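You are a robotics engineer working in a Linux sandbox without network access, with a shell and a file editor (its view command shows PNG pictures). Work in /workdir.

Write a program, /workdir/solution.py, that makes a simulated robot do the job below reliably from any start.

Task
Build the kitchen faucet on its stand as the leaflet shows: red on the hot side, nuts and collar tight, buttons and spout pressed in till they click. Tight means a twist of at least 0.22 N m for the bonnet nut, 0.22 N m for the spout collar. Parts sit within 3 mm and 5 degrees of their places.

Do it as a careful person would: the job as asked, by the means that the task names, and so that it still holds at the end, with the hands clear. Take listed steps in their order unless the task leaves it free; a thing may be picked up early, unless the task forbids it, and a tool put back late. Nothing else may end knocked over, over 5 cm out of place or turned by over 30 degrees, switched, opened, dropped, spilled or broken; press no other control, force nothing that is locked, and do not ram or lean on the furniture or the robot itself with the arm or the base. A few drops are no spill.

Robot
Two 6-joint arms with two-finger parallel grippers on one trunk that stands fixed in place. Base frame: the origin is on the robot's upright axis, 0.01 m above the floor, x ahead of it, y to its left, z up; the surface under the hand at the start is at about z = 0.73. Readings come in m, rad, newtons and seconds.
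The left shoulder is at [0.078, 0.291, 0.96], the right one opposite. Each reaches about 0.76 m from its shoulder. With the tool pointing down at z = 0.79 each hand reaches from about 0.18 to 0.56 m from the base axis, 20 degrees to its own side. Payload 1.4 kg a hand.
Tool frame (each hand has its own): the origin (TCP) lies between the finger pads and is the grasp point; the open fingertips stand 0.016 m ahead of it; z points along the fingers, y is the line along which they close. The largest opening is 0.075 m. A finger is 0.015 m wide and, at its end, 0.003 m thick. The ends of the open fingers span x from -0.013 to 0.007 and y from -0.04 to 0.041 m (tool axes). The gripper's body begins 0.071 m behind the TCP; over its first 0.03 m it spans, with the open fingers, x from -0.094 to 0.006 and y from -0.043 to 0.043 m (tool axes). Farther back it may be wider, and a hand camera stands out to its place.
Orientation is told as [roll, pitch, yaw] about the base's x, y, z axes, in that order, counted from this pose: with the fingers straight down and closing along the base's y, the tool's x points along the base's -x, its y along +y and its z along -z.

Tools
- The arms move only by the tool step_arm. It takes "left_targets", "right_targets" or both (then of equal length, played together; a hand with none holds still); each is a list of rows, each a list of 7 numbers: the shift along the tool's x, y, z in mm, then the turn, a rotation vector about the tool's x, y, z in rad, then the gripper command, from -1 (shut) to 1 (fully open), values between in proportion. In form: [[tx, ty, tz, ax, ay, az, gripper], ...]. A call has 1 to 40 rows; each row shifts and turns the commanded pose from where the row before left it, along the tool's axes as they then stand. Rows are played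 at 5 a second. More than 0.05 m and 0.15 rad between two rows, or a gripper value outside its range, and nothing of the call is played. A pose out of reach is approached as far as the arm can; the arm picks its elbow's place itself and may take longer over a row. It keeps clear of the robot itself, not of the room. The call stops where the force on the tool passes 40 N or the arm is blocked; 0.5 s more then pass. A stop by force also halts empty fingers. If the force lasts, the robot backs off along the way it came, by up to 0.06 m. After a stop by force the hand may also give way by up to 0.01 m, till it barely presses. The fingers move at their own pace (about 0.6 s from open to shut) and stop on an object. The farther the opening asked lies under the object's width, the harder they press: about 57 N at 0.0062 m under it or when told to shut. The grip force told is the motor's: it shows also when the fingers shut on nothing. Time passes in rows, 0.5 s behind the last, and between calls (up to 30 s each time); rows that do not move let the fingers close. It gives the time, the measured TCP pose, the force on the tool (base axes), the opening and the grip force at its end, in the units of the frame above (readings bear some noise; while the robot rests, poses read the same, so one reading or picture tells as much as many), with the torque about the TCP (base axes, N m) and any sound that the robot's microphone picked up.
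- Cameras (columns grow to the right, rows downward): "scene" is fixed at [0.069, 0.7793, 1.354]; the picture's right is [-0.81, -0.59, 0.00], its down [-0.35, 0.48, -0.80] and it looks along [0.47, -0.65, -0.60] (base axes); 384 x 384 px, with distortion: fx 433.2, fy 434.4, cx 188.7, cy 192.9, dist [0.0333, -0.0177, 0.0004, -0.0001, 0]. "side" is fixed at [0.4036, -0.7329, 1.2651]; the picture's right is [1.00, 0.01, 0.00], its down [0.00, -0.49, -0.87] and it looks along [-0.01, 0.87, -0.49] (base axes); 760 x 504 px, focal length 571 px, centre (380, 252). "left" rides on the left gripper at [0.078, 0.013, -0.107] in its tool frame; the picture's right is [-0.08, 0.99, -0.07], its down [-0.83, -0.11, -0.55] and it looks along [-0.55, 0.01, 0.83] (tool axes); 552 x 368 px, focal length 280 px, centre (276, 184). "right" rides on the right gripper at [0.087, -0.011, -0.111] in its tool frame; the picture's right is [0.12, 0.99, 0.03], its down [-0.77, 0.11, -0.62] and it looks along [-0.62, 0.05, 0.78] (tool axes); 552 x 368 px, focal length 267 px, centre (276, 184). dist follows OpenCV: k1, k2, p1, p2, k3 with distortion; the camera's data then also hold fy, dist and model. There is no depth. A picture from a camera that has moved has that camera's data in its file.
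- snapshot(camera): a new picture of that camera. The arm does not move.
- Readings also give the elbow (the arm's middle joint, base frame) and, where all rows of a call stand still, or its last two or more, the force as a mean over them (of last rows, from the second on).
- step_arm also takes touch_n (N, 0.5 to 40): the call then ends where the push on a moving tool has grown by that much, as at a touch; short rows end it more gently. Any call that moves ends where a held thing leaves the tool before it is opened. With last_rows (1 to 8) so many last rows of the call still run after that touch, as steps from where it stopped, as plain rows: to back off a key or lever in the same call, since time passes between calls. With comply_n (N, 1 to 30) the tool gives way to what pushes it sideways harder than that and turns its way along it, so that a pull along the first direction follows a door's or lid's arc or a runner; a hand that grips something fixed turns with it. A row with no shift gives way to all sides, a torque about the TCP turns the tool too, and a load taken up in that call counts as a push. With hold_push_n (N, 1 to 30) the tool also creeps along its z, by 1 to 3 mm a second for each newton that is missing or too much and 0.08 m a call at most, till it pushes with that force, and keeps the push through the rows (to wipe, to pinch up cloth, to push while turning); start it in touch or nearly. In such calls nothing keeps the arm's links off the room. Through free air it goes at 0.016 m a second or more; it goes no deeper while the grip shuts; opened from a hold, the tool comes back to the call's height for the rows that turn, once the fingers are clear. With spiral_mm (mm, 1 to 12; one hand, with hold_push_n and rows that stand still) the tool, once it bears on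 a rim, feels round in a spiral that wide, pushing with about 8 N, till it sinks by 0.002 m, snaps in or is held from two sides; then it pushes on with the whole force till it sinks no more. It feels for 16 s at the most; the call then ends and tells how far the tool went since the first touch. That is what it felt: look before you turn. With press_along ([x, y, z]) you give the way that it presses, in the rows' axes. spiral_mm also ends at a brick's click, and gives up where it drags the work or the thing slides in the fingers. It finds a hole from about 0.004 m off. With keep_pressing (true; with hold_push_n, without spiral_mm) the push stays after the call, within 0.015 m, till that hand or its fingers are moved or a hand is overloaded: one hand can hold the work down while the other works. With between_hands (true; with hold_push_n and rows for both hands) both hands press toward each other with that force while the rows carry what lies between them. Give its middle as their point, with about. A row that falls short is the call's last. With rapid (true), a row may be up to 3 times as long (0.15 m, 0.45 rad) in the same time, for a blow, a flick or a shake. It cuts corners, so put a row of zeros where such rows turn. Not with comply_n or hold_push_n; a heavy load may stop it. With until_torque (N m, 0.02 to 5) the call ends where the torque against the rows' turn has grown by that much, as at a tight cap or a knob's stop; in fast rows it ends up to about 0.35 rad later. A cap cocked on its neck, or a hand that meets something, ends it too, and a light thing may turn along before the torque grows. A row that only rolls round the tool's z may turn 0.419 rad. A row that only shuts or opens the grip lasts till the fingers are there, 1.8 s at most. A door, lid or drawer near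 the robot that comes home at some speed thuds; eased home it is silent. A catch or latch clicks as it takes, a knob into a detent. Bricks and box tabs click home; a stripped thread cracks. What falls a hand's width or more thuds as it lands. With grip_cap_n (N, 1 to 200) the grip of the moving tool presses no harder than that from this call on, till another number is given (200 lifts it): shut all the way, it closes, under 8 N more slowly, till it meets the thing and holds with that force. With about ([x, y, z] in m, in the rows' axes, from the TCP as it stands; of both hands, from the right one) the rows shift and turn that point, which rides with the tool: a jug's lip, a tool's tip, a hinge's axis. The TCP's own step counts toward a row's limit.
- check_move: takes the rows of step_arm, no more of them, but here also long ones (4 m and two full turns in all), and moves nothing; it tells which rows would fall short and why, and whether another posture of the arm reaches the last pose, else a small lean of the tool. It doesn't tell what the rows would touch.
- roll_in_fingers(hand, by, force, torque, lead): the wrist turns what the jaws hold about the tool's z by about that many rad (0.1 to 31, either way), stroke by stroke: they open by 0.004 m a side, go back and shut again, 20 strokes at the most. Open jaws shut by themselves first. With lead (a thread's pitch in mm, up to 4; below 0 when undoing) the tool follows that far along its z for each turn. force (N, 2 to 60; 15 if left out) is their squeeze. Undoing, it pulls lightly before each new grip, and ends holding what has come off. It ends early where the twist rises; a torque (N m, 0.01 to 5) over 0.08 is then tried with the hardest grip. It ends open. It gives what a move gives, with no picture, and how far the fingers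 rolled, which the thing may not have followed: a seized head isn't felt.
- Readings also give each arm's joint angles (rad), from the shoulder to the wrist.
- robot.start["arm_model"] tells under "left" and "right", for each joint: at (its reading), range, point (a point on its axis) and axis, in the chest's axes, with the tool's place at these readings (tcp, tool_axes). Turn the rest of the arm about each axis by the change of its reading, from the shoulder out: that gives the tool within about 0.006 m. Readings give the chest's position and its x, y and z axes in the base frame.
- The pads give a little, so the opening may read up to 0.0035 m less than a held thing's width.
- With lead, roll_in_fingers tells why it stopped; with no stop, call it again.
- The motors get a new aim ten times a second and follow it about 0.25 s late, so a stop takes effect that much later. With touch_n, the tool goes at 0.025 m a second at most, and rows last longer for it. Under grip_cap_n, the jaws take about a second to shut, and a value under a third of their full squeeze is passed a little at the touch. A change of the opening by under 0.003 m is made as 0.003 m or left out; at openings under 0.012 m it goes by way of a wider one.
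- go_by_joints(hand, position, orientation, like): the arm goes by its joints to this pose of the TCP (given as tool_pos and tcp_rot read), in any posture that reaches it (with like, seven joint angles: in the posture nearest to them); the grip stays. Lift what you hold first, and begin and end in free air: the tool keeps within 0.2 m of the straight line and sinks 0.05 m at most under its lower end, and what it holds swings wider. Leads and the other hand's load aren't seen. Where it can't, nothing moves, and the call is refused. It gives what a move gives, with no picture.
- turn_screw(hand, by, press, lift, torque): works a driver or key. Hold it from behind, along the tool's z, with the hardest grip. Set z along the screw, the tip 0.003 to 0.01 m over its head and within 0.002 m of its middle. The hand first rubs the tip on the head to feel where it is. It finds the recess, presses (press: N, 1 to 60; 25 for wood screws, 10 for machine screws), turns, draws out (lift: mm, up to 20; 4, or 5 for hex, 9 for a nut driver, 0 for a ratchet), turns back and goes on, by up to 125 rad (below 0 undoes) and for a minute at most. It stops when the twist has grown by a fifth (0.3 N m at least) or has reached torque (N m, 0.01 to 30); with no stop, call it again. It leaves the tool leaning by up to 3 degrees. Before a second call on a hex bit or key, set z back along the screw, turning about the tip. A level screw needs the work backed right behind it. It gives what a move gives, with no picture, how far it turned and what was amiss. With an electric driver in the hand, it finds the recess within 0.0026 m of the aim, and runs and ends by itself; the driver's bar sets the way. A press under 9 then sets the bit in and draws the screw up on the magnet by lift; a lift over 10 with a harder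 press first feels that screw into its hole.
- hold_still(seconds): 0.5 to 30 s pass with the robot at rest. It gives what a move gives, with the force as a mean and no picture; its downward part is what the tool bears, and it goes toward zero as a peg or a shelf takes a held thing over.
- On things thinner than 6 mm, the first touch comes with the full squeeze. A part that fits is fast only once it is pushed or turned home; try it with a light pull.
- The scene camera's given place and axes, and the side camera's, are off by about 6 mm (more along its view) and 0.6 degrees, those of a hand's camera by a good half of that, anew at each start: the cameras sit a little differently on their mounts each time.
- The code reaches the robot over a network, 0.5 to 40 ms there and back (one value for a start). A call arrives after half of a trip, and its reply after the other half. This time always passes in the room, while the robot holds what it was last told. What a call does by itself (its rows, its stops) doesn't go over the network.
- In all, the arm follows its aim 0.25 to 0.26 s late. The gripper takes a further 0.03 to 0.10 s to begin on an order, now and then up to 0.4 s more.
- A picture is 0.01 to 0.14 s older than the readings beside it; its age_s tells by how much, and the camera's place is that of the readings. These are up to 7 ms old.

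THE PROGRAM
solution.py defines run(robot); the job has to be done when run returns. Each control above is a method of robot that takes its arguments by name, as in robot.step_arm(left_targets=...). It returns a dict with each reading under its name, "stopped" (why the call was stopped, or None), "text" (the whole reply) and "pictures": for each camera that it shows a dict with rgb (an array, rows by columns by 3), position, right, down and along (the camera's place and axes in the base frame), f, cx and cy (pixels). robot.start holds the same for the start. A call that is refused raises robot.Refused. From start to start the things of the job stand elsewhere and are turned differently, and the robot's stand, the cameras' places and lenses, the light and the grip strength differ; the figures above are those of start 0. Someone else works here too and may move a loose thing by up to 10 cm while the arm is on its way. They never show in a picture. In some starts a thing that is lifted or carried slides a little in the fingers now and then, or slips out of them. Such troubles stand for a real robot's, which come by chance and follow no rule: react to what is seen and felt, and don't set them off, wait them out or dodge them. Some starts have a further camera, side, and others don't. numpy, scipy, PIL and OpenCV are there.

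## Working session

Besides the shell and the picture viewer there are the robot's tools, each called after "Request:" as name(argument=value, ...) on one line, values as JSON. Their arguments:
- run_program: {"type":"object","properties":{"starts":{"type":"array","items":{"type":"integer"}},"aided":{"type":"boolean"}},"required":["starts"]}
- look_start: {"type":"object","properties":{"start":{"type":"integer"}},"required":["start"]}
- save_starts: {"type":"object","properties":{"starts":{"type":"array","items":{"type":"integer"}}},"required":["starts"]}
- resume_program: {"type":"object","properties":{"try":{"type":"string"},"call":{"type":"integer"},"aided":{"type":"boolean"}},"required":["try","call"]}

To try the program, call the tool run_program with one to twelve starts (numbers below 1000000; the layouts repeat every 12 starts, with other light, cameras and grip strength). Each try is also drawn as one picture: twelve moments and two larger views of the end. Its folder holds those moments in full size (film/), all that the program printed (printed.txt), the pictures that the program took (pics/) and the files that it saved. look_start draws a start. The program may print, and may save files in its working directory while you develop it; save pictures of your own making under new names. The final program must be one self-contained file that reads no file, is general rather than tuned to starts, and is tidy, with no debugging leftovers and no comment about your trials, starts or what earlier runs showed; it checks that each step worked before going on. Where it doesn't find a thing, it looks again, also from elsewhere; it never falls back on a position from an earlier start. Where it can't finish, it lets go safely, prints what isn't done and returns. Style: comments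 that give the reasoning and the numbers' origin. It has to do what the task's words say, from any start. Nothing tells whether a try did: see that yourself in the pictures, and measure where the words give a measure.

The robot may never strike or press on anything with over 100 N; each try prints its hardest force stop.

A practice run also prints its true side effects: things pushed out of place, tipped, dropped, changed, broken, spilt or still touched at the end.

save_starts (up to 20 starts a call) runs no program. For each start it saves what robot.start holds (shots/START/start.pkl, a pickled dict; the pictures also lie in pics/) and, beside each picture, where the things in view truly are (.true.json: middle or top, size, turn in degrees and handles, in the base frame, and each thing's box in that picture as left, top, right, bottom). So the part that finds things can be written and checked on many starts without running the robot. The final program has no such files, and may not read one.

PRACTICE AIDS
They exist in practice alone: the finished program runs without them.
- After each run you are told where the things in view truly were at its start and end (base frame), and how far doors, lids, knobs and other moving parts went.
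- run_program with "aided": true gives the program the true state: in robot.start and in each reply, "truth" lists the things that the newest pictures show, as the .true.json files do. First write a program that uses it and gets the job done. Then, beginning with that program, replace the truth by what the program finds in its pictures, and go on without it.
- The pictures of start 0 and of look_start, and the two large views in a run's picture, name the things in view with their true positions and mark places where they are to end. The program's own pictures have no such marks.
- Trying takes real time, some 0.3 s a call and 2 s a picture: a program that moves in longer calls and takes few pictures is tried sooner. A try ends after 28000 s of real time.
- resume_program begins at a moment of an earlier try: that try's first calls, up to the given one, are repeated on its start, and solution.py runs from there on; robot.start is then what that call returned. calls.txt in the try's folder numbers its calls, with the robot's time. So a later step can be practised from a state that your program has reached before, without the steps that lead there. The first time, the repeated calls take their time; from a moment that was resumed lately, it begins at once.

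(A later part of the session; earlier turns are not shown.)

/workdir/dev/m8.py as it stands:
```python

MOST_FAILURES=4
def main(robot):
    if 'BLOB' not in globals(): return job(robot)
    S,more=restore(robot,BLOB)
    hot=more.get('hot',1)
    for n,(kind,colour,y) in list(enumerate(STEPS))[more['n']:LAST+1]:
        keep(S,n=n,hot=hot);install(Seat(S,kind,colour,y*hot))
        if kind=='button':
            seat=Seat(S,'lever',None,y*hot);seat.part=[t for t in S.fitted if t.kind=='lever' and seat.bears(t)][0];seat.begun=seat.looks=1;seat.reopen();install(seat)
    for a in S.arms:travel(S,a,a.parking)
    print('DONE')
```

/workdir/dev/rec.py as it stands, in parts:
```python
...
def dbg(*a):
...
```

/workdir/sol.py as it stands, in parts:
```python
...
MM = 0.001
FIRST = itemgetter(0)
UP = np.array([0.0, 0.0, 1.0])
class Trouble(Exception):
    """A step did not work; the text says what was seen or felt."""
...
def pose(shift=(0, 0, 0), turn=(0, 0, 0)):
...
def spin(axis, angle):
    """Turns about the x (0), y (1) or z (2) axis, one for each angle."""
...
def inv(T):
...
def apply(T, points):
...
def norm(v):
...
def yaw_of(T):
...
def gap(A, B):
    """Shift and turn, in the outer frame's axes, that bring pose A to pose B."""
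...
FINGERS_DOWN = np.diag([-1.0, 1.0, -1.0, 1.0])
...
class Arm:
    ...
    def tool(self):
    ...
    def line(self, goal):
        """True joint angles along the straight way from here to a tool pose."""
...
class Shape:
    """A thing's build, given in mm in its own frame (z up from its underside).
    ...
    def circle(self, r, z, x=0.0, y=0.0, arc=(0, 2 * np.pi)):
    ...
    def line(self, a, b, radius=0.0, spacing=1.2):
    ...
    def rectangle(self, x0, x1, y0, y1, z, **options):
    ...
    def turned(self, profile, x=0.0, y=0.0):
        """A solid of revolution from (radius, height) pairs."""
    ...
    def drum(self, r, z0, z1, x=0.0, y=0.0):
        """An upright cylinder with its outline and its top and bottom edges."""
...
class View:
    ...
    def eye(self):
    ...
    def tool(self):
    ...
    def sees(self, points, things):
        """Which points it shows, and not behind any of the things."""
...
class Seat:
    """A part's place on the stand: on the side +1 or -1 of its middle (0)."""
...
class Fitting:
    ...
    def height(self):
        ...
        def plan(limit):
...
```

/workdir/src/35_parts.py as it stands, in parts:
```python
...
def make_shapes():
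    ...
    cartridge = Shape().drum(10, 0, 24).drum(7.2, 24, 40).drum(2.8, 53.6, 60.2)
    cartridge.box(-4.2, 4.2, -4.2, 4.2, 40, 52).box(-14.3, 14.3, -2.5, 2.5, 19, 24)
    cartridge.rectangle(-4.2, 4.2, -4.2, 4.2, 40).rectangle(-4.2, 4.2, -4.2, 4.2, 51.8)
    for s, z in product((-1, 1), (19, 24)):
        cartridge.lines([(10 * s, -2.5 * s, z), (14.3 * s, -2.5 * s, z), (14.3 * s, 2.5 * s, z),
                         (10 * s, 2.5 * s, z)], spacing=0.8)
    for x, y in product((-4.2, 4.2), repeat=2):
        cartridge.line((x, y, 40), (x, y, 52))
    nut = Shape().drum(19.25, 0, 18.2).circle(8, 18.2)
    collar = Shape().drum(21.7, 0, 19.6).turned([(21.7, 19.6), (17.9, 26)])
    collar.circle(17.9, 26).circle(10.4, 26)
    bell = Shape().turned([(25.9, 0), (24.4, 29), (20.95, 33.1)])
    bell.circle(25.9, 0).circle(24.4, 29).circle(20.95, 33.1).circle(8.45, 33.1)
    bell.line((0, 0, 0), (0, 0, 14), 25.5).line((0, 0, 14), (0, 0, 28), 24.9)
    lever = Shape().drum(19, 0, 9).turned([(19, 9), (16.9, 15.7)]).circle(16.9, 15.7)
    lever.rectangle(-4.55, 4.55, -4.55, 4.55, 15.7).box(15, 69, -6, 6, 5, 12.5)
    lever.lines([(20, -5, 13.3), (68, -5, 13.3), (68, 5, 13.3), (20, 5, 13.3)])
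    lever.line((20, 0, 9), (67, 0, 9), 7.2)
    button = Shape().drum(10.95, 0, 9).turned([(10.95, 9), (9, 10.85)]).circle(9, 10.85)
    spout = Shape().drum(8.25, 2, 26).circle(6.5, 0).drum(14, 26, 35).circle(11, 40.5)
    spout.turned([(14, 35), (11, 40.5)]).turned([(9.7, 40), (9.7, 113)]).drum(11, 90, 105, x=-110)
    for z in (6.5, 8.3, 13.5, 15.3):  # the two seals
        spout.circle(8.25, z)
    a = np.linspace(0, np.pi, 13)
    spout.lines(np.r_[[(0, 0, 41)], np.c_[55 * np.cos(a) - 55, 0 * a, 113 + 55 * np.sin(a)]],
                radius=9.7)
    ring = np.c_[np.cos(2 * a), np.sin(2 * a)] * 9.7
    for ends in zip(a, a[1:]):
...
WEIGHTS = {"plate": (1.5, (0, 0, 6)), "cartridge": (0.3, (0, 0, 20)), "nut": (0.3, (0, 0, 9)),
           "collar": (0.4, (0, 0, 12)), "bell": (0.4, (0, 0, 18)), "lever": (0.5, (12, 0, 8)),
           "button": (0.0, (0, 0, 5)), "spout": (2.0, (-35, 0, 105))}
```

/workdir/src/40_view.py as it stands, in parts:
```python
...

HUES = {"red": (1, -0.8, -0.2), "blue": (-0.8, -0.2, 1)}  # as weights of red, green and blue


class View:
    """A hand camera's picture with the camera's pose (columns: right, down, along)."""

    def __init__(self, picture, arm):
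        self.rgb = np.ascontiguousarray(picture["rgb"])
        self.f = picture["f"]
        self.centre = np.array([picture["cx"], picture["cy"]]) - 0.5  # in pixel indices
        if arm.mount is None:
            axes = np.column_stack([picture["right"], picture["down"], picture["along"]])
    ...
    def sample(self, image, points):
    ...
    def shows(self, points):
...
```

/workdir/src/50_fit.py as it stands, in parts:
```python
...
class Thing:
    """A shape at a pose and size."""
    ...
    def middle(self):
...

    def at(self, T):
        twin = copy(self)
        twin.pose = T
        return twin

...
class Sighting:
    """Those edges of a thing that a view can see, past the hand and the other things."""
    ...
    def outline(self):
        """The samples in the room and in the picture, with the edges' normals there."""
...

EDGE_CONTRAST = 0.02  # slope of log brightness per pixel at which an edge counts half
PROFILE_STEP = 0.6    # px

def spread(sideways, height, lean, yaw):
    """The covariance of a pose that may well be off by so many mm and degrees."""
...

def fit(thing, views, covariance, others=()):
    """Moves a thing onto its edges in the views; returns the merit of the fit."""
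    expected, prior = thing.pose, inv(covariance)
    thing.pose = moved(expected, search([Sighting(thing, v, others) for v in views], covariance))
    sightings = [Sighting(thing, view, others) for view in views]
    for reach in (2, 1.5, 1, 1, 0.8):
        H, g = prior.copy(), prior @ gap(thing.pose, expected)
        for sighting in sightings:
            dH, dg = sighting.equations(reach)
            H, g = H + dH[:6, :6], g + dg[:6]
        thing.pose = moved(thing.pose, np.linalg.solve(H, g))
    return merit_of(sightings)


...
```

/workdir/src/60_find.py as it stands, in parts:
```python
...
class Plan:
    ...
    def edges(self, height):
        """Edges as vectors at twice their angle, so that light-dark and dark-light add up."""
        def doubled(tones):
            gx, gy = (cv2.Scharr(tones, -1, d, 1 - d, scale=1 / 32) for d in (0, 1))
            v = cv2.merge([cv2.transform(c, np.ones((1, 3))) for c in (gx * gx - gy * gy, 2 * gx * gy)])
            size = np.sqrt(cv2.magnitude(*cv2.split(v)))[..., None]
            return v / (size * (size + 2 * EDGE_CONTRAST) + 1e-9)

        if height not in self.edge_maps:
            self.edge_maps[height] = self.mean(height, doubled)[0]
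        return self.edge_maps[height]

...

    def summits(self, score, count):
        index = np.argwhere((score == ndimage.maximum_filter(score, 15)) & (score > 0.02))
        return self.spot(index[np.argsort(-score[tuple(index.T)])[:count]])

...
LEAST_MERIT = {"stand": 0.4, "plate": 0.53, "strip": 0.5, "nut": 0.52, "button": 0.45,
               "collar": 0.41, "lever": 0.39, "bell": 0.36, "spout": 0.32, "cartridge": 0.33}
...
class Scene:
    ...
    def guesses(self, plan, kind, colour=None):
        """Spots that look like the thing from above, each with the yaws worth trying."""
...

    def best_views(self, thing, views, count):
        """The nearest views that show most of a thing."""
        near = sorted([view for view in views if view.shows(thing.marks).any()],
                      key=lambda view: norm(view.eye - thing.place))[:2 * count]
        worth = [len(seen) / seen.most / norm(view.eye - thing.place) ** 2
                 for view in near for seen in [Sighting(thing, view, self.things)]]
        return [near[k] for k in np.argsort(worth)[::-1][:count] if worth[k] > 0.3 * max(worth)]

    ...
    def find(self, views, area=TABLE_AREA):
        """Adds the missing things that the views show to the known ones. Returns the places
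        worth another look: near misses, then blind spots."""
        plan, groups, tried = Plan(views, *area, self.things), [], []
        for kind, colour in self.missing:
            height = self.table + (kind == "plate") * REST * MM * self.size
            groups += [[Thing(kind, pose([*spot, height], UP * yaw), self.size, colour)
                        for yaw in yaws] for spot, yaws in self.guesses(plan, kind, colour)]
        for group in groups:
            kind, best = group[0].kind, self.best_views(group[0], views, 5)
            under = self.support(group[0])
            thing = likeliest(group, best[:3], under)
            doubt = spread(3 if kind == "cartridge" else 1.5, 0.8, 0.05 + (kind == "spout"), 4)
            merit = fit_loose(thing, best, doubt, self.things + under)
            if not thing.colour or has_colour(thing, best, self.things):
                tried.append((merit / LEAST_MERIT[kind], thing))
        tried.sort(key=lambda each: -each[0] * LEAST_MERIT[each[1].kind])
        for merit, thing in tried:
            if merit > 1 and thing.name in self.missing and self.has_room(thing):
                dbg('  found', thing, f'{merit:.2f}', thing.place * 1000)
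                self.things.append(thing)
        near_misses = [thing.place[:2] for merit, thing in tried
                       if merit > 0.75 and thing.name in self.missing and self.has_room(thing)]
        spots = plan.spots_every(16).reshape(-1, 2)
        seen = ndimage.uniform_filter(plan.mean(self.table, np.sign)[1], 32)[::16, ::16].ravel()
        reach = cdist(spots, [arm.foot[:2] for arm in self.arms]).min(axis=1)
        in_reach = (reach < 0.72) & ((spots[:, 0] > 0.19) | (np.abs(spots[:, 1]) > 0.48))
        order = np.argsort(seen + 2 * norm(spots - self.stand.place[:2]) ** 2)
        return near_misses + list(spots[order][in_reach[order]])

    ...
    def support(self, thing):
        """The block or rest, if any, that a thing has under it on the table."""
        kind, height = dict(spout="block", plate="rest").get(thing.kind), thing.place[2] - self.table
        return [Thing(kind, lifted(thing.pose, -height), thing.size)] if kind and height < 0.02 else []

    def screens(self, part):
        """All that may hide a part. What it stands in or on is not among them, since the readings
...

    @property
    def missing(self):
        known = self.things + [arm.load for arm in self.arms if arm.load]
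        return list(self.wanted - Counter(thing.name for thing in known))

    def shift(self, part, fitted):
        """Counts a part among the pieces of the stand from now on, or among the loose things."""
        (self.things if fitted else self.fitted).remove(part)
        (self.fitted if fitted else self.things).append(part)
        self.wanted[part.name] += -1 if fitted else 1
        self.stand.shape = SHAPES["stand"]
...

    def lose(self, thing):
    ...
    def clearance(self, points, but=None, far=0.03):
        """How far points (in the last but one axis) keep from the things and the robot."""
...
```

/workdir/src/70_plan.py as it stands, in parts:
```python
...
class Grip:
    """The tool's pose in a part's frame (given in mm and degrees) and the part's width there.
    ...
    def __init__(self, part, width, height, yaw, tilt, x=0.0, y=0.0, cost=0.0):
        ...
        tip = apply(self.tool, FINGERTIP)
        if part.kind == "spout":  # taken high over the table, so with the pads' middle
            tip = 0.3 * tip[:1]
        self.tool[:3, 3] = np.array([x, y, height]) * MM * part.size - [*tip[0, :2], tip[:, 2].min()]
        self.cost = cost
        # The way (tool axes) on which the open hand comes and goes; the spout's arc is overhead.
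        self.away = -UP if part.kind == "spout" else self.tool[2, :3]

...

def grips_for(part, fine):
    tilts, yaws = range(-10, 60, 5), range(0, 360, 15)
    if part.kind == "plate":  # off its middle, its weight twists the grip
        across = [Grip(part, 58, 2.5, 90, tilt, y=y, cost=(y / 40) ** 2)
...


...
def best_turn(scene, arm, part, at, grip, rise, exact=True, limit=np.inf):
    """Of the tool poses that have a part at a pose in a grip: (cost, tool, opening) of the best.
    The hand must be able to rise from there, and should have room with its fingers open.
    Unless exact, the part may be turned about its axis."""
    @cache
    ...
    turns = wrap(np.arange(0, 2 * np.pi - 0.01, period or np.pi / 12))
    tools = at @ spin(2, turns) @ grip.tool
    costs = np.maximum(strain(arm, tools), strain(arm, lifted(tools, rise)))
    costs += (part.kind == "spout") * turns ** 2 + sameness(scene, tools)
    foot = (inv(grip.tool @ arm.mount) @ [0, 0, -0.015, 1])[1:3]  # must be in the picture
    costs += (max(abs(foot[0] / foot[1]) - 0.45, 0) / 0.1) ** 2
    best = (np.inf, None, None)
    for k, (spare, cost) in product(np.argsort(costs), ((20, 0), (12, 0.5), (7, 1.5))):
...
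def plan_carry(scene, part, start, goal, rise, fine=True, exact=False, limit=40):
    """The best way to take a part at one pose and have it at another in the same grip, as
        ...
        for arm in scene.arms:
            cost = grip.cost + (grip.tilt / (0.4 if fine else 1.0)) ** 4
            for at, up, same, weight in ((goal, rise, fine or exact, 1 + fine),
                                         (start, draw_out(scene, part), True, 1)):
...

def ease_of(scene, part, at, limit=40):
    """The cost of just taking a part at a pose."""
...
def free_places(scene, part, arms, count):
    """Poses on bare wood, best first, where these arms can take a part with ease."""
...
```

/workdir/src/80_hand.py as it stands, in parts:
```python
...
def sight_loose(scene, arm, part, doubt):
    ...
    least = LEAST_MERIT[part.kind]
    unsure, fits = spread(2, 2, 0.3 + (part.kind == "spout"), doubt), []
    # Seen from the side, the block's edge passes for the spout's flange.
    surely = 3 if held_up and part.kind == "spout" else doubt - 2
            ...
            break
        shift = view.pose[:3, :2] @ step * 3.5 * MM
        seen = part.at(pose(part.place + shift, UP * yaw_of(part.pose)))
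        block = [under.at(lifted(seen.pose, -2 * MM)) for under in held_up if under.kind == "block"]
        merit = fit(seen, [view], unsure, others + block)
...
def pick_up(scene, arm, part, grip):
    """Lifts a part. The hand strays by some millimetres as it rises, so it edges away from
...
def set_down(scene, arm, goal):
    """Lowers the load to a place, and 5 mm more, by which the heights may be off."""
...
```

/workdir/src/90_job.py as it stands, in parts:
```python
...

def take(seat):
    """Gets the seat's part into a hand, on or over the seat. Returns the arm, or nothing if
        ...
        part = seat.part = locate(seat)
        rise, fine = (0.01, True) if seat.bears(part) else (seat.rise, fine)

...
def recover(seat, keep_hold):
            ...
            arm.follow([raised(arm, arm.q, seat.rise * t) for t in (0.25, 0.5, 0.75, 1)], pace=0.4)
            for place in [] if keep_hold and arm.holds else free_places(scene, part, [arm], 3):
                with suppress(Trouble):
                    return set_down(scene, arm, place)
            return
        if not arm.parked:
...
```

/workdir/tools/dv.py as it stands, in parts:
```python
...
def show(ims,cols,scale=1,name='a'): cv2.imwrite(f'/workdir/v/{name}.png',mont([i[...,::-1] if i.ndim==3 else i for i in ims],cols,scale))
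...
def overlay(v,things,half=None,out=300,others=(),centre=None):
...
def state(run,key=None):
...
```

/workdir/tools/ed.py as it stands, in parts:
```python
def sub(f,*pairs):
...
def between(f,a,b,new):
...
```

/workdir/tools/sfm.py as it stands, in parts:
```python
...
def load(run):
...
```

```bash
cd /workdir && cp -r src /tmp/src_before_fallen && cat > /tmp/e6.py <<'E'
from ed import *
sub('src/35_parts.py','.drum(19.25, 0, 18.2).circle(8, 18.2)','.drum(19.25, 0, 18.2).circle(8, 18.2).circle(15.4, 0)',
'collar.circle(17.9, 26).circle(10.4, 26)','collar.circle(17.9, 26).circle(10.4, 26).circle(15.4, 0)',
'bell.circle(25.9, 0).circle(24.4, 29).circle(20.95, 33.1).circle(8.45, 33.1)','bell.circle(25.9, 0).circle(21.2, 0).circle(24.4, 29).circle(20.95, 33.1).circle(8.45, 33.1)',
'''    lever.line((20, 0, 9), (67, 0, 9), 7.2)''','''    lever.line((20, 0, 9), (67, 0, 9), 7.2).rectangle(-4.55, 4.55, -4.55, 4.55, 0)''',
'''    button = Shape().drum(10.95, 0, 9).turned([(10.95, 9), (9, 10.85)]).circle(9, 10.85)''','''    button = Shape().drum(10.95, 0, 9).turned([(10.95, 9), (9, 10.85)])
    button.circle(9, 10.85).circle(3.2, 0)''',
'''"spout": (2.0, (-35, 0, 105))}
''','''"spout": (2.0, (-35, 0, 105))}

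# How each part can come to lie after a fall, other than upright.
ON_SIDE, FLIPPED = spin(1, np.pi / 2), spin(1, np.pi)
LIES = {"nut": [ON_SIDE, FLIPPED], "collar": [ON_SIDE, FLIPPED], "button": [ON_SIDE, FLIPPED],
        "bell": [spin(1, 1.62), FLIPPED], "cartridge": [spin(0, np.pi / 2)], "plate": [],
        "lever": [*spin(1, 0.2) @ spin(0, [np.pi / 2, -np.pi / 2]), FLIPPED],
        "spout": [*spin(0, [1.6, -1.6])]}
''')
sub('src/40_view.py','''class View:''','''def edge_field(tones):
    """Edges as vectors at twice their angle, so that light-dark and dark-light add up."""
    gx, gy = (cv2.Scharr(tones, -1, d, 1 - d, scale=1 / 32) for d in (0, 1))
    v = cv2.merge([cv2.transform(c, np.ones((1, 3))) for c in (gx * gx - gy * gy, 2 * gx * gy)])
    size = np.sqrt(cv2.magnitude(*cv2.split(v)))[..., None]
    return v / (size * (size + 2 * EDGE_CONTRAST) + 1e-9)


class View:''','''HUES = {''','''EDGE_CONTRAST = 0.02  # slope of log brightness per pixel at which an edge counts half
HUES = {''')
sub('src/50_fit.py','''EDGE_CONTRAST = 0.02  # slope of log brightness per pixel at which an edge counts half
PROFILE_STEP = 0.6    # px''','''PROFILE_STEP = 0.6  # px''','''    def at(self, T):''','''    @property
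    def fallen(self):
        return self.pose[2, 2] < 0.7

    def laid(self, T, spot):
        """The thing turned as in T, with its middle over a spot and its lowest point at that height."""
        bottom = apply(T, self.shape.skin * self.size)[:, 2].min()
        return self.at(pose(spot - np.r_[self.at(T).middle[:2], bottom]) @ T)

    def at(self, T):''','''def fit(thing, views''','''def likeliest_about(ways, views, others, far):
    """Like likeliest, but each pose is also tried up to so far aside."""
    shifts = np.array(list(product(*[np.arange(-far, far, 1.5 * MM)] * 2, [0])))
    fields, found = [cv2.GaussianBlur(edge_field(view.tones), (0, 0), 1.3) for view in views], []
    for way in ways:
        scores = [np.zeros((len(shifts), 5))]
        for view, field in zip(views, fields):
            world, _, normals = (each[::2] for each in Sighting(way, view, others).outline())
            column, row = normals.T
            scores.append((view.sample(field, world[:, None] + shifts)
                           * np.c_[row ** 2 - column ** 2, 2 * row * column]).sum(axis=2))
        score = np.hstack(scores).mean(axis=1)
        found.append((score.max(), way.at(pose(shifts[score.argmax()]) @ way.pose)))
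    return max(found, key=FIRST)[1]


def fit(thing, views''')
between('src/60_find.py','''        """Edges as vectors at twice''','''        if height not in self.edge_maps''','')
sub('src/60_find.py','self.mean(height, doubled)','self.mean(height, edge_field)','''    def summits(self''','''    def clutter(self, height):
        """How rich in edges each spot is."""
        mean = self.mean(height, lambda tones: norm(edge_field(tones))[..., None] ** 2)[0]
        return cv2.GaussianBlur(mean, (0, 0), 0.012 / self.cell)

    def summits(self''','''    def best_views(self''','''    def fallen_guesses(self, plan, thing):
        """How a thing might lie at each spot where there is something unknown."""
        spots = np.array([[*spot, self.table] for spot in plan.summits(plan.clutter(self.table + 0.015), 60)])
        spots = spots[self.clearance(spots[:, None] + 5 * MM * UP) > 0.012]
        yaws = np.arange(0, 2 * np.pi, min(0.01 / thing.shape.radius, 0.26))
        for spot, lie in product(spots[:6], LIES[thing.kind]):
            ways = [thing.laid(turn @ lie, spot) for turn in spin(2, yaws)]
            views = self.best_views(ways[0], plan.views, 3)
            yield likeliest_about(ways, views, self.things, 0.012 + 0.3 * thing.shape.radius)

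    def best_views(self''','''self.guesses(plan, kind, colour)]
''','''self.guesses(plan, kind, colour)]
            if (kind, colour) in self.last_seen:
                groups += [[way] for way in self.fallen_guesses(plan, self.last_seen[kind, colour])]
''','''            doubt = spread(3 if kind == "cartridge" else 1.5, 0.8, 0.05 + (kind == "spout"), 4)
''','''            lean = 2 if thing.fallen else 0.05 + (kind == "spout")
            doubt = spread(3 if kind == "cartridge" else 1.5, 0.8, lean, 4)
''','''thing.size)] if kind and height < 0.02 else []''','''thing.size)] \\
            if kind and height < 0.02 and not thing.fallen else []''')
sub('src/60_find.py','''        for merit, thing in tried:
            if merit > 1''','''        dbg('  tried', [(round(m * LEAST_MERIT[t.kind], 2), round(t.pose[2, 2]), *(t.middle[:2] * 1000).astype(int).tolist()) for m, t in tried[:5]] if self.last_seen else '')
        for merit, thing in tried:
            if merit > 1''')
E
PYTHONPATH=tools python3 /tmp/e6.py && tools/build.sh dev/m8.py && cat > /tmp/fd.py <<'E'
from dv import *
import time
ims=[]
sol.dbg=lambda*a:print(str(a[1]).replace('np.float64','').replace('((','(').replace(' ',''),end=' ') if 'tried' in a[0] else 0
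for run in sys.argv[1:]:
    S,D=pickle.load(open(f'/tmp/drop_{run}.pkl','rb'));known=list(S.things)
    for i,tr,W in D:
        if tr['centre'][2]<.7 or not any(v.shows(np.array([tr['centre']]))[0] for v in W):continue
        kind=tr['name'].split()[-1];col={'hot':'red','cold':'blue'}.get(tr['name'].split()[0])
        now=[t for v in W for t in v.truth]
        S.things=[t for t in known if t.kind not in WEIGHTS or norm((t.middle-tr['centre'])[:2])>.03 and any(u['name'].endswith(t.kind) and norm((t.middle-u['centre'])[:2])<.03 for u in now)]
        S.wanted=Counter(t.name for t in S.things)+Counter([(kind,col)]);S.last_seen={(kind,col):Thing(kind,pose([9,9,0]),S.size,col)}
        c=np.mean([v.eye+v.pose[:3,2]*.23 for v in W],0)[:2];n=len(S.things);t0=time.time()
        print(run[-2:],i,kind,tr['tilt'],(np.array(tr['centre'][:2])*1000).astype(int),end=' ');S.find(W,c+[[-.25],[.25]])
        print('FOUND' if len(S.things)>n else 'none',round(time.time()-t0))
        if len(S.things)>n and S.things[-1].fallen:t=S.things[-1];ims.append(overlay(S.best_views(t,W,1)[0],[t],out=180))
show(ims,6)
E
timeout 570 ./py /tmp/fd.py 030_start4 030_start5 030_start9 029_start7 043_start98
```

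```text
t4 127 nut 0 [444 350] [(0.77),1,445,346),(0.57),-1,445,346),(0.44),0,160,388),(0.38),0,432,352),(0.34),1,426,480)] FOUND 3
t4 149 nut 180 [345 535] [(0.82),0,205,673),(0.7),1,445,346),(0.63),-1,347,531),(0.44),0,165,420),(0.35),0,350,531)] FOUND 4
t4 220 lever 0 [ 495 -169] [(0.58),1,487,-158),(0.5),0,116,-4),(0.43),-1,485,-157),(0.37),-1,440,-61),(0.34),-1,586,-20)] FOUND 26
t4 248 collar 0 [ 427 -309] [(0.65),1,425,-311),(0.36),-1,425,-315),(0.34),0,530,-638),(0.3),0,689,-162),(0.26),-1,520,-641)] FOUND 3
t4 272 cartridge 90 [329 -58] [(0.38),0,319,-62),(0.17),1,308,-64),(0.17),1,364,128),(0.15),1,330,-58),(0.14),1,267,107)] FOUND 7
t5 87 bell 0 [347 174] [(0.67),1,347,176),(0.4),-1,348,176),(0.26),0,349,172),(0.23),1,369,-42),(0.21),-1,137,-14)] FOUND 6
t5 146 button 0 [302 468] [(0.68),-1,302,469),(0.66),1,302,469),(0.51),0,297,475)] FOUND 1
t5 172 button 180 [293  74] [(0.77),-1,294,74),(0.61),1,294,74),(0.36),1,425,45),(0.32),0,295,75)] FOUND 1
t5 199 lever 180 [412 -55] [(0.65),0,767,-11),(0.48),1,405,-203),(0.41),0,766,-12),(0.39),-1,741,-18),(0.38),1,427,-43)] FOUND 22
t5 221 lever 90 [ 554 -303] [(0.64),0,641,-81),(0.6),-1,424,-46),(0.49),0,667,-494),(0.46),1,424,-47),(0.43),0,543,-303)] FOUND 36
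t5 244 collar 0 [364 -36] [(0.68),1,365,-34),(0.51),-1,365,-37),(0.41),0,365,-41),(0.29),0,365,-47),(0.28),-1,499,74)] FOUND 4
t5 266 cartridge 90 [197 727] [(0.47),0,190,720),(0.24),1,283,488),(0.18),1,183,710)] FOUND 5
t5 288 cartridge 90 [375 497] [(0.47),0,373,509),(0.33),1,634,710),(0.27),1,603,729),(0.27),1,639,757),(0.22),1,575,707)] FOUND 6
t9 86 bell 0 [486 -32] [(0.61),1,473,-38),(0.38),-1,473,-44),(0.38),-1,473,-44),(0.28),0,476,-51),(0.28),0,476,-51)] FOUND 7
t9 109 nut 0 [651 494] [(0.76),1,644,483),(0.58),-1,644,483),(0.47),1,379,372),(0.41),0,672,411),(0.33),1,509,316)] FOUND 2
t9 136 button 0 [437 440] [(0.67),1,429,432),(0.66),-1,429,432),(0.32),0,663,412),(0.3),1,378,340),(0.29),0,427,432)] FOUND 1
t9 231 lever 0 [ 361 -197] [(0.57),1,337,-210),(0.45),-1,337,-209),(0.32),-1,482,50),(0.31),-1,439,44),(0.3),0,338,-210)] FOUND 32
t9 252 collar 180 [326 500] [(0.55),-1,319,494),(0.34),1,315,494),(0.3),0,373,335),(0.28),0,62,374),(0.28),-1,382,329)] FOUND 3
t9 272 cartridge 90 [ 274 -103] [(0.41),0,262,-96),(0.12),1,267,-82)] FOUND 5
t9 295 cartridge 90 [400 732] [(0.51),0,404,724),(0.2),1,418,439),(0.15),1,397,718),(0.14),1,412,722)] FOUND 6
t7 556 bell 180 [261 -80] [(0.57),-1,253,-77),(0.24),-1,127,-43),(0.24),0,261,-71),(0.23),-1,127,-43),(0.21),0,133,-40)] FOUND 7
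98 634 bell 94 [ 514 -177] [(0.36),0,508,-177),(0.28),0,685,-11),(0.27),0,716,-29),(0.27),1,603,-226),(0.25),-1,512,-185)] FOUND 6
```

View /workdir/v/a.png

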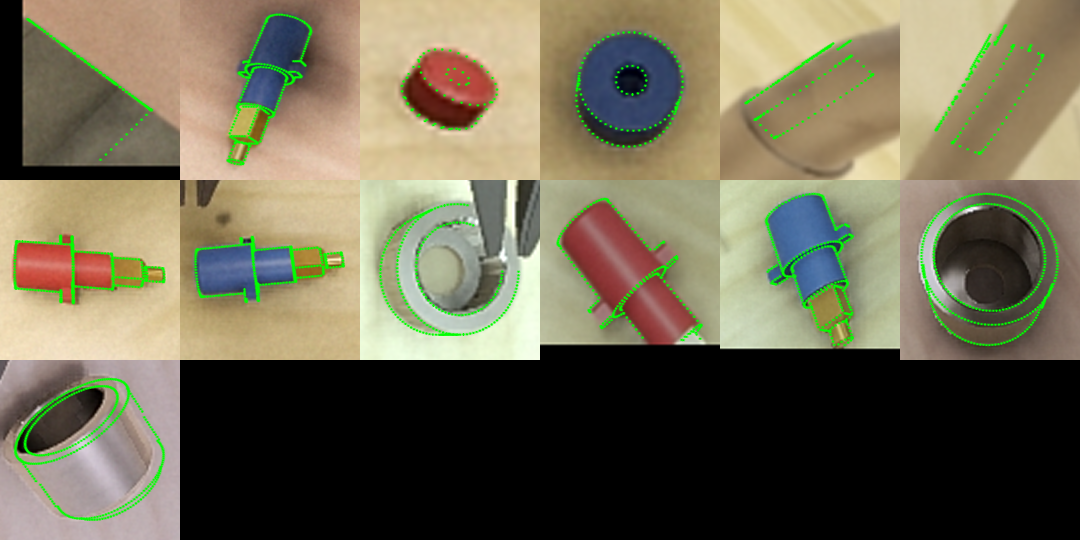

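```bash
cd /workdir && cat > /tmp/e7.py <<'E'
from ed import *
between('src/35_parts.py','# How each part can come','''"spout": [*spin(0, [1.6, -1.6])]}''','''# The ways in which a part may lie after a fall, as far as the hands can set it up again.
ON_SIDE, FLIPPED = spin(1, np.pi / 2), spin(1, np.pi)
LIES = {"nut": [ON_SIDE, FLIPPED], "collar": [ON_SIDE, FLIPPED], "button": [ON_SIDE, FLIPPED],
        "bell": [spin(1, 1.62), FLIPPED], "cartridge": [spin(0, np.pi / 2)], "plate": [],
        "lever": [FLIPPED], ''')
between('src/60_find.py','        for spot, lie in product(spots[:6]','    def best_views','''        for spot, lie in product(spots[:6], LIES[thing.kind]):
            ways = [thing.laid(turn @ lie, spot) for turn in spin(2, yaws)]
            views = self.best_views(ways[0], plan.views, 3)
            for _ in range(2):  # then with its other end first
                way = likeliest_about(ways, views, self.things, 0.012 + 0.3 * thing.shape.radius)
                ways = [other for other in ways if norm(gap(way.pose, other.pose)[3:]) > 2.5]
                if any(view.sees(way.marks, self.things).mean() > 0.7 for view in views):
                    yield way

''')
sub('src/60_find.py','''        tried.sort(key=lambda each: -each[0] * LEAST_MERIT[each[1].kind])''','''        tried.sort(key=lambda each: 0.06 * each[1].fallen - each[0] * LEAST_MERIT[each[1].kind])''')
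sub('src/70_plan.py','''        if part.kind == "spout":  # taken high over the table, so with the pads' middle
            tip = 0.3 * tip[:1]
''','''        if part.fallen or part.kind == "spout":  # these are taken farther back on the pads
            tip = (0.75 if part.fallen else 0.3) * tip[:1]
''','''        self.away = -UP if part.kind == "spout" else''','''        self.away = -UP if part.fallen or part.kind == "spout" else''',
'''def grips_for(part, fine):
    tilts, yaws = range(-10, 60, 5), range(0, 360, 15)
''','''# A fallen part is taken at (x, z), where it has a width (all in mm). It settles on its underside
# if it is let go leaning by no more than the last number (rad).
RIGHTING = {"nut": (0, 9, 38.2, 0.6), "collar": (0, 10, 42.8, 0.6), "bell": (0, 14, 50, 0.5),
            "button": (0, 4, 21.8, 0.6), "cartridge": (0, 34, 14.4, 0.1),
            "lever": (60, 8, 12, 1.15), "spout": (0, 95, 19.4, 0)}


def grips_for(part, fine):
    tilts, yaws = range(-10, 60, 5), range(0, 360, 15)
    if part.fallen:
        x, z, width = RIGHTING[part.kind][:3]
        grips = [Grip(part, width, z, yaw, tilt, x=x) for tilt in range(-180, 180, 5)
                 for yaw in (yaws if part.kind in ("cartridge", "spout") else (0, 180))]
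        return [grip for grip in grips for up in [part.pose[2] @ grip.tool]
                if abs(up[1]) < 0.14 and up[2] < -0.4]
''','''    tools = at @ spin(2, turns) @ grip.tool
''','''    axis = at if exact else pose(at[:3, 3])
    tools = axis @ spin(2, turns) @ inv(axis) @ at @ grip.tool
''','''    foot = (inv(grip.tool''','''    costs += (tools[:, 2, 1] / 0.15) ** 4  # the fingers should close level
    foot = (inv(grip.tool''','''    costs += (max(abs(foot[0] / foot[1]) - 0.45, 0) / 0.1) ** 2
''','''    costs += (max(abs(foot[0] / foot[1]) - 0.45, 0) / 0.1) ** 2 * (not part.fallen)
''','''    Unless exact, the part may be turned about its axis."""''','''    Unless exact, the part may be turned about the upright."""''',
'''            cost = grip.cost + (grip.tilt / (0.4 if fine else 1.0)) ** 4
''','''            cost = grip.cost + (grip.tilt / (0.4 if fine else 1.0)) ** 4
''','''def ease_of(''','''def plan_righting(scene, part):
    """The best way to set a fallen part up, as (cost, arm, grip, pose in which it is let go).

    Between the table under its camera and the table under its back, a hand tilts through about
    a right angle. So a part that lies on its head is first laid on its side, and one that lies
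    badly is first laid better."""
    most = RIGHTING[part.kind][3]
    leans = [(4 * share ** 2, share * most) for share in (0, 0.35, 0.7, 1)]
    leans += [(25, np.pi / 2)] * (part.kind != "lever")
    best = (90, None, None, None)
    for arm in scene.arms:
        picks = [(best_turn(scene, arm, part, part.pose, grip, 0.02, limit=40)[0], grip)
                 for grip in grips_for(part, False)]
        for (extra, lean), (cost, grip), place, side in product(
                leans, sorted(picks, key=FIRST), free_places(scene, part, [arm], 2), (1, -1)):
            if cost + extra < best[0]:
                goal = part.laid(pose(turn=side * lean * grip.tool[:3, 1]), place[:3, 3]).pose
                cost += extra + best_turn(scene, arm, part, goal, grip, 0.03, False,
                                          best[0] - cost - extra)[0]
                best = min(best, (cost, arm, grip, goal), key=FIRST)
    return best


def ease_of(''')
sub('src/80_hand.py','''    unsure, fits = spread(2, 2, 0.3 + (part.kind == "spout"), doubt), []
''','''    unsure, fits = spread(2, 2, 0.3 + (part.fallen or part.kind == "spout"), doubt), []
    level = part.pose if part.fallen else pose(part.place, UP * yaw_of(part.pose))
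''','''        shift = view.pose[:3, :2] @ step * 3.5 * MM
        seen = part.at(pose(part.place + shift, UP * yaw_of(part.pose)))
''','''        seen = part.at(pose(view.pose[:3, :2] @ step * 3.5 * MM) @ level)
''')
sub('src/90_job.py','''def take(seat):''','''def set_upright(scene, part):
    """Turns a fallen part toward upright. How it then lies remains to be seen."""
    cost, arm, grip, goal = plan_righting(scene, part)
    if not arm:
        raise Trouble(f"no hand can set the fallen {part} up")
    dbg('RIGHTING', part, round(cost, 1), arm.side, round(np.degrees(grip.tilt)), round(np.degrees(np.arccos(goal[2, 2]))), goal[:2, 3] * 1000)
    pick_up(scene, arm, part, grip)
    set_down(scene, arm, goal)
    scene.lose(part)


def take(seat):''','''        rise, fine = (0.01, True) if''','''        if part.fallen and part.kind != "spout":  # that one stands nowhere but in its seat
            return set_upright(scene, part)
        rise, fine = (0.01, True) if''','''            for place in [] if keep_hold and arm.holds else free_places(scene, part, [arm], 3):
                with suppress(Trouble):
                    return set_down(scene, arm, place)
''','''            places = [] if keep_hold and arm.holds else free_places(scene, part, [arm], 3)
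            for goal in places + [part.laid(FINGERS_DOWN @ arm.hold, T[:3, 3]).pose for T in places]:
                with suppress(Trouble):
                    return set_down(scene, arm, goal)
''')
E
PYTHONPATH=tools python3 /tmp/e7.py && tools/build.sh dev/m8.py && (timeout 570 ./py /tmp/fd.py 030_start4 030_start5 030_start9 029_start7 043_start98 | cut -c1-100 | grep -v " 0 \[" > /tmp/o1 &
cat > /tmp/pr.py <<'E'
from dv import *
import time
sol.dbg=lambda*a:0
S=state('043_start98',607);S.failed_tools=[]
S.things=[t for t in S.things if t.kind!='bell']
for kind,lie in[('bell',0),('bell',1),('cartridge',0),('button',0),('button',1),('nut',1),('lever',0),('spout',0)]:
  for xy in[(.5,-.35),(.33,-.1)]:
    print(kind,lie,xy,end=': ');t0=time.time()
    for yaw in (np.arange(6)*1.047 if lie==0 else [0]):
        p=Thing(kind,np.eye(4),S.size).laid(spin(2,yaw)@LIES[kind][lie],np.r_[xy,S.table]);S.things.append(p)
        if kind=='spout':seat=Seat(S,kind,None,0);c,a,g=plan_carry(S,p,p.pose,seat.pose,seat.rise,False,limit=60);goal=np.eye(4)
        else:c,a,g,goal=plan_righting(S,p)
        S.things.pop();print(f'{c:.0f}',a and f'{a.side[0]}{np.degrees(g.tilt):.0f}>{np.degrees(np.arccos(goal[2,2])):.0f}',end=' | ')
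    print(round(time.time()-t0),flush=True)
E
timeout 570 ./py /tmp/pr.py; wait; cat /tmp/o1)
```

```text
bell 0 (0.5, -0.35): 6 r85>29 | 2 r75>20 | 1 r50>0 | 1 r-35>0 | 1 r50>0 | 4 r85>29 | 7
bell 0 (0.33, -0.1): 1 r65>10 | 1 r65>10 | 0 r50>0 | 4 l75>20 | 1 r-35>0 | 0 r50>0 | 10
bell 1 (0.5, -0.35): 25 r-125>90 | 1
bell 1 (0.33, -0.1): 25 r145>90 | 2
cartridge 0 (0.5, -0.35): 0 r60>0 | 25 r95>90 | 25 r95>90 | 0 r60>0 | 0 r-40>0 | 1 r-40>0 | 4
cartridge 0 (0.33, -0.1): 1 r55>0 | 0 r60>0 | 2 r65>4 | 0 r60>0 | 25 l-80>90 | 9 r-35>0 | 8
button 0 (0.5, -0.35): 5 r85>34 | 2 r75>24 | 1 r-45>12 | 1 r-40>12 | 1 r60>12 | 3 r75>24 | 10
button 0 (0.33, -0.1): 1 r60>12 | 1 r60>12 | 1 l-40>12 | 3 l70>24 | 1 r-40>12 | 1 r60>12 | 13
button 1 (0.5, -0.35): 33 r-130>90 | 3
button 1 (0.33, -0.1): 33 r-130>90 | 4
nut 1 (0.5, -0.35): 25 r145>90 | 2
nut 1 (0.33, -0.1): 25 r145>90 | 2
lever 0 (0.5, -0.35): 5 r-130>66 | 5 r-130>66 | 90 None | 90 None | 90 None | 5 r-130>66 | 2
lever 0 (0.33, -0.1): 90 None | 5 r-130>66 | 6 r-130>66 | 90 None | 90 None | 5 l-130>66 | 4
spout 0 (0.5, -0.35): 6 r65>0 | 10 r90>0 | 7 r80>0 | 5 r65>0 | inf None | inf None | 3
spout 0 (0.33, -0.1): 6 r60>0 | 5 r65>0 | 2 l-50>0 | 1 l-40>0 | 8 r80>0 | 7 l-55>0 | 2
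t4 149 nut 180 [345 535] [(0.7),1,445,346),(0.63),-1,347,531),(0.63),-1,347,531),(0.45),0,177,406),(
t4 272 cartridge 90 [329 -58] [(0.38),0,319,-62),(0.17),1,308,-64),(0.17),1,364,128),(0.22),0,304,-6
t5 172 button 180 [293  74] [(0.77),-1,294,74),(0.77),-1,294,74),(0.61),1,294,74),(0.36),1,425,45),(
t5 199 lever 180 [412 -55] [(0.48),1,405,-203),(0.38),1,427,-43),(0.31),-1,687,123),(0.22),1,373,-24
t5 221 lever 90 [ 554 -303] [(0.6),-1,424,-46),(0.46),1,424,-47),(0.26),1,543,-307),(0.28),-1,543,-3
t5 266 cartridge 90 [197 727] [(0.47),0,190,720),(0.24),1,283,488),(0.18),1,183,710),(0.2),0,182,706
t5 288 cartridge 90 [375 497] [(0.47),0,373,509),(0.33),1,634,710),(0.27),1,603,729),(0.27),1,639,75
t9 252 collar 180 [326 500] [(0.56),-1,319,494),(0.55),-1,319,494),(0.48),0,67,376),(0.34),1,315,494
t9 272 cartridge 90 [ 274 -103] [(0.41),0,262,-96),(0.12),1,267,-82),(0.17),0,253,-115)] FOUND 7
t9 295 cartridge 90 [400 732] [(0.51),0,404,724),(0.3),0,420,725),(0.2),1,418,439),(0.15),1,397,718)
t7 556 bell 180 [261 -80] [(0.58),-1,253,-77),(0.57),-1,253,-77),(0.21),1,127,-88),(0.19),1,244,-88)
98 634 bell 94 [ 514 -177] [(0.36),0,508,-177),(0.35),0,685,-4),(0.27),1,603,-226),(0.29),0,513,-181
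```

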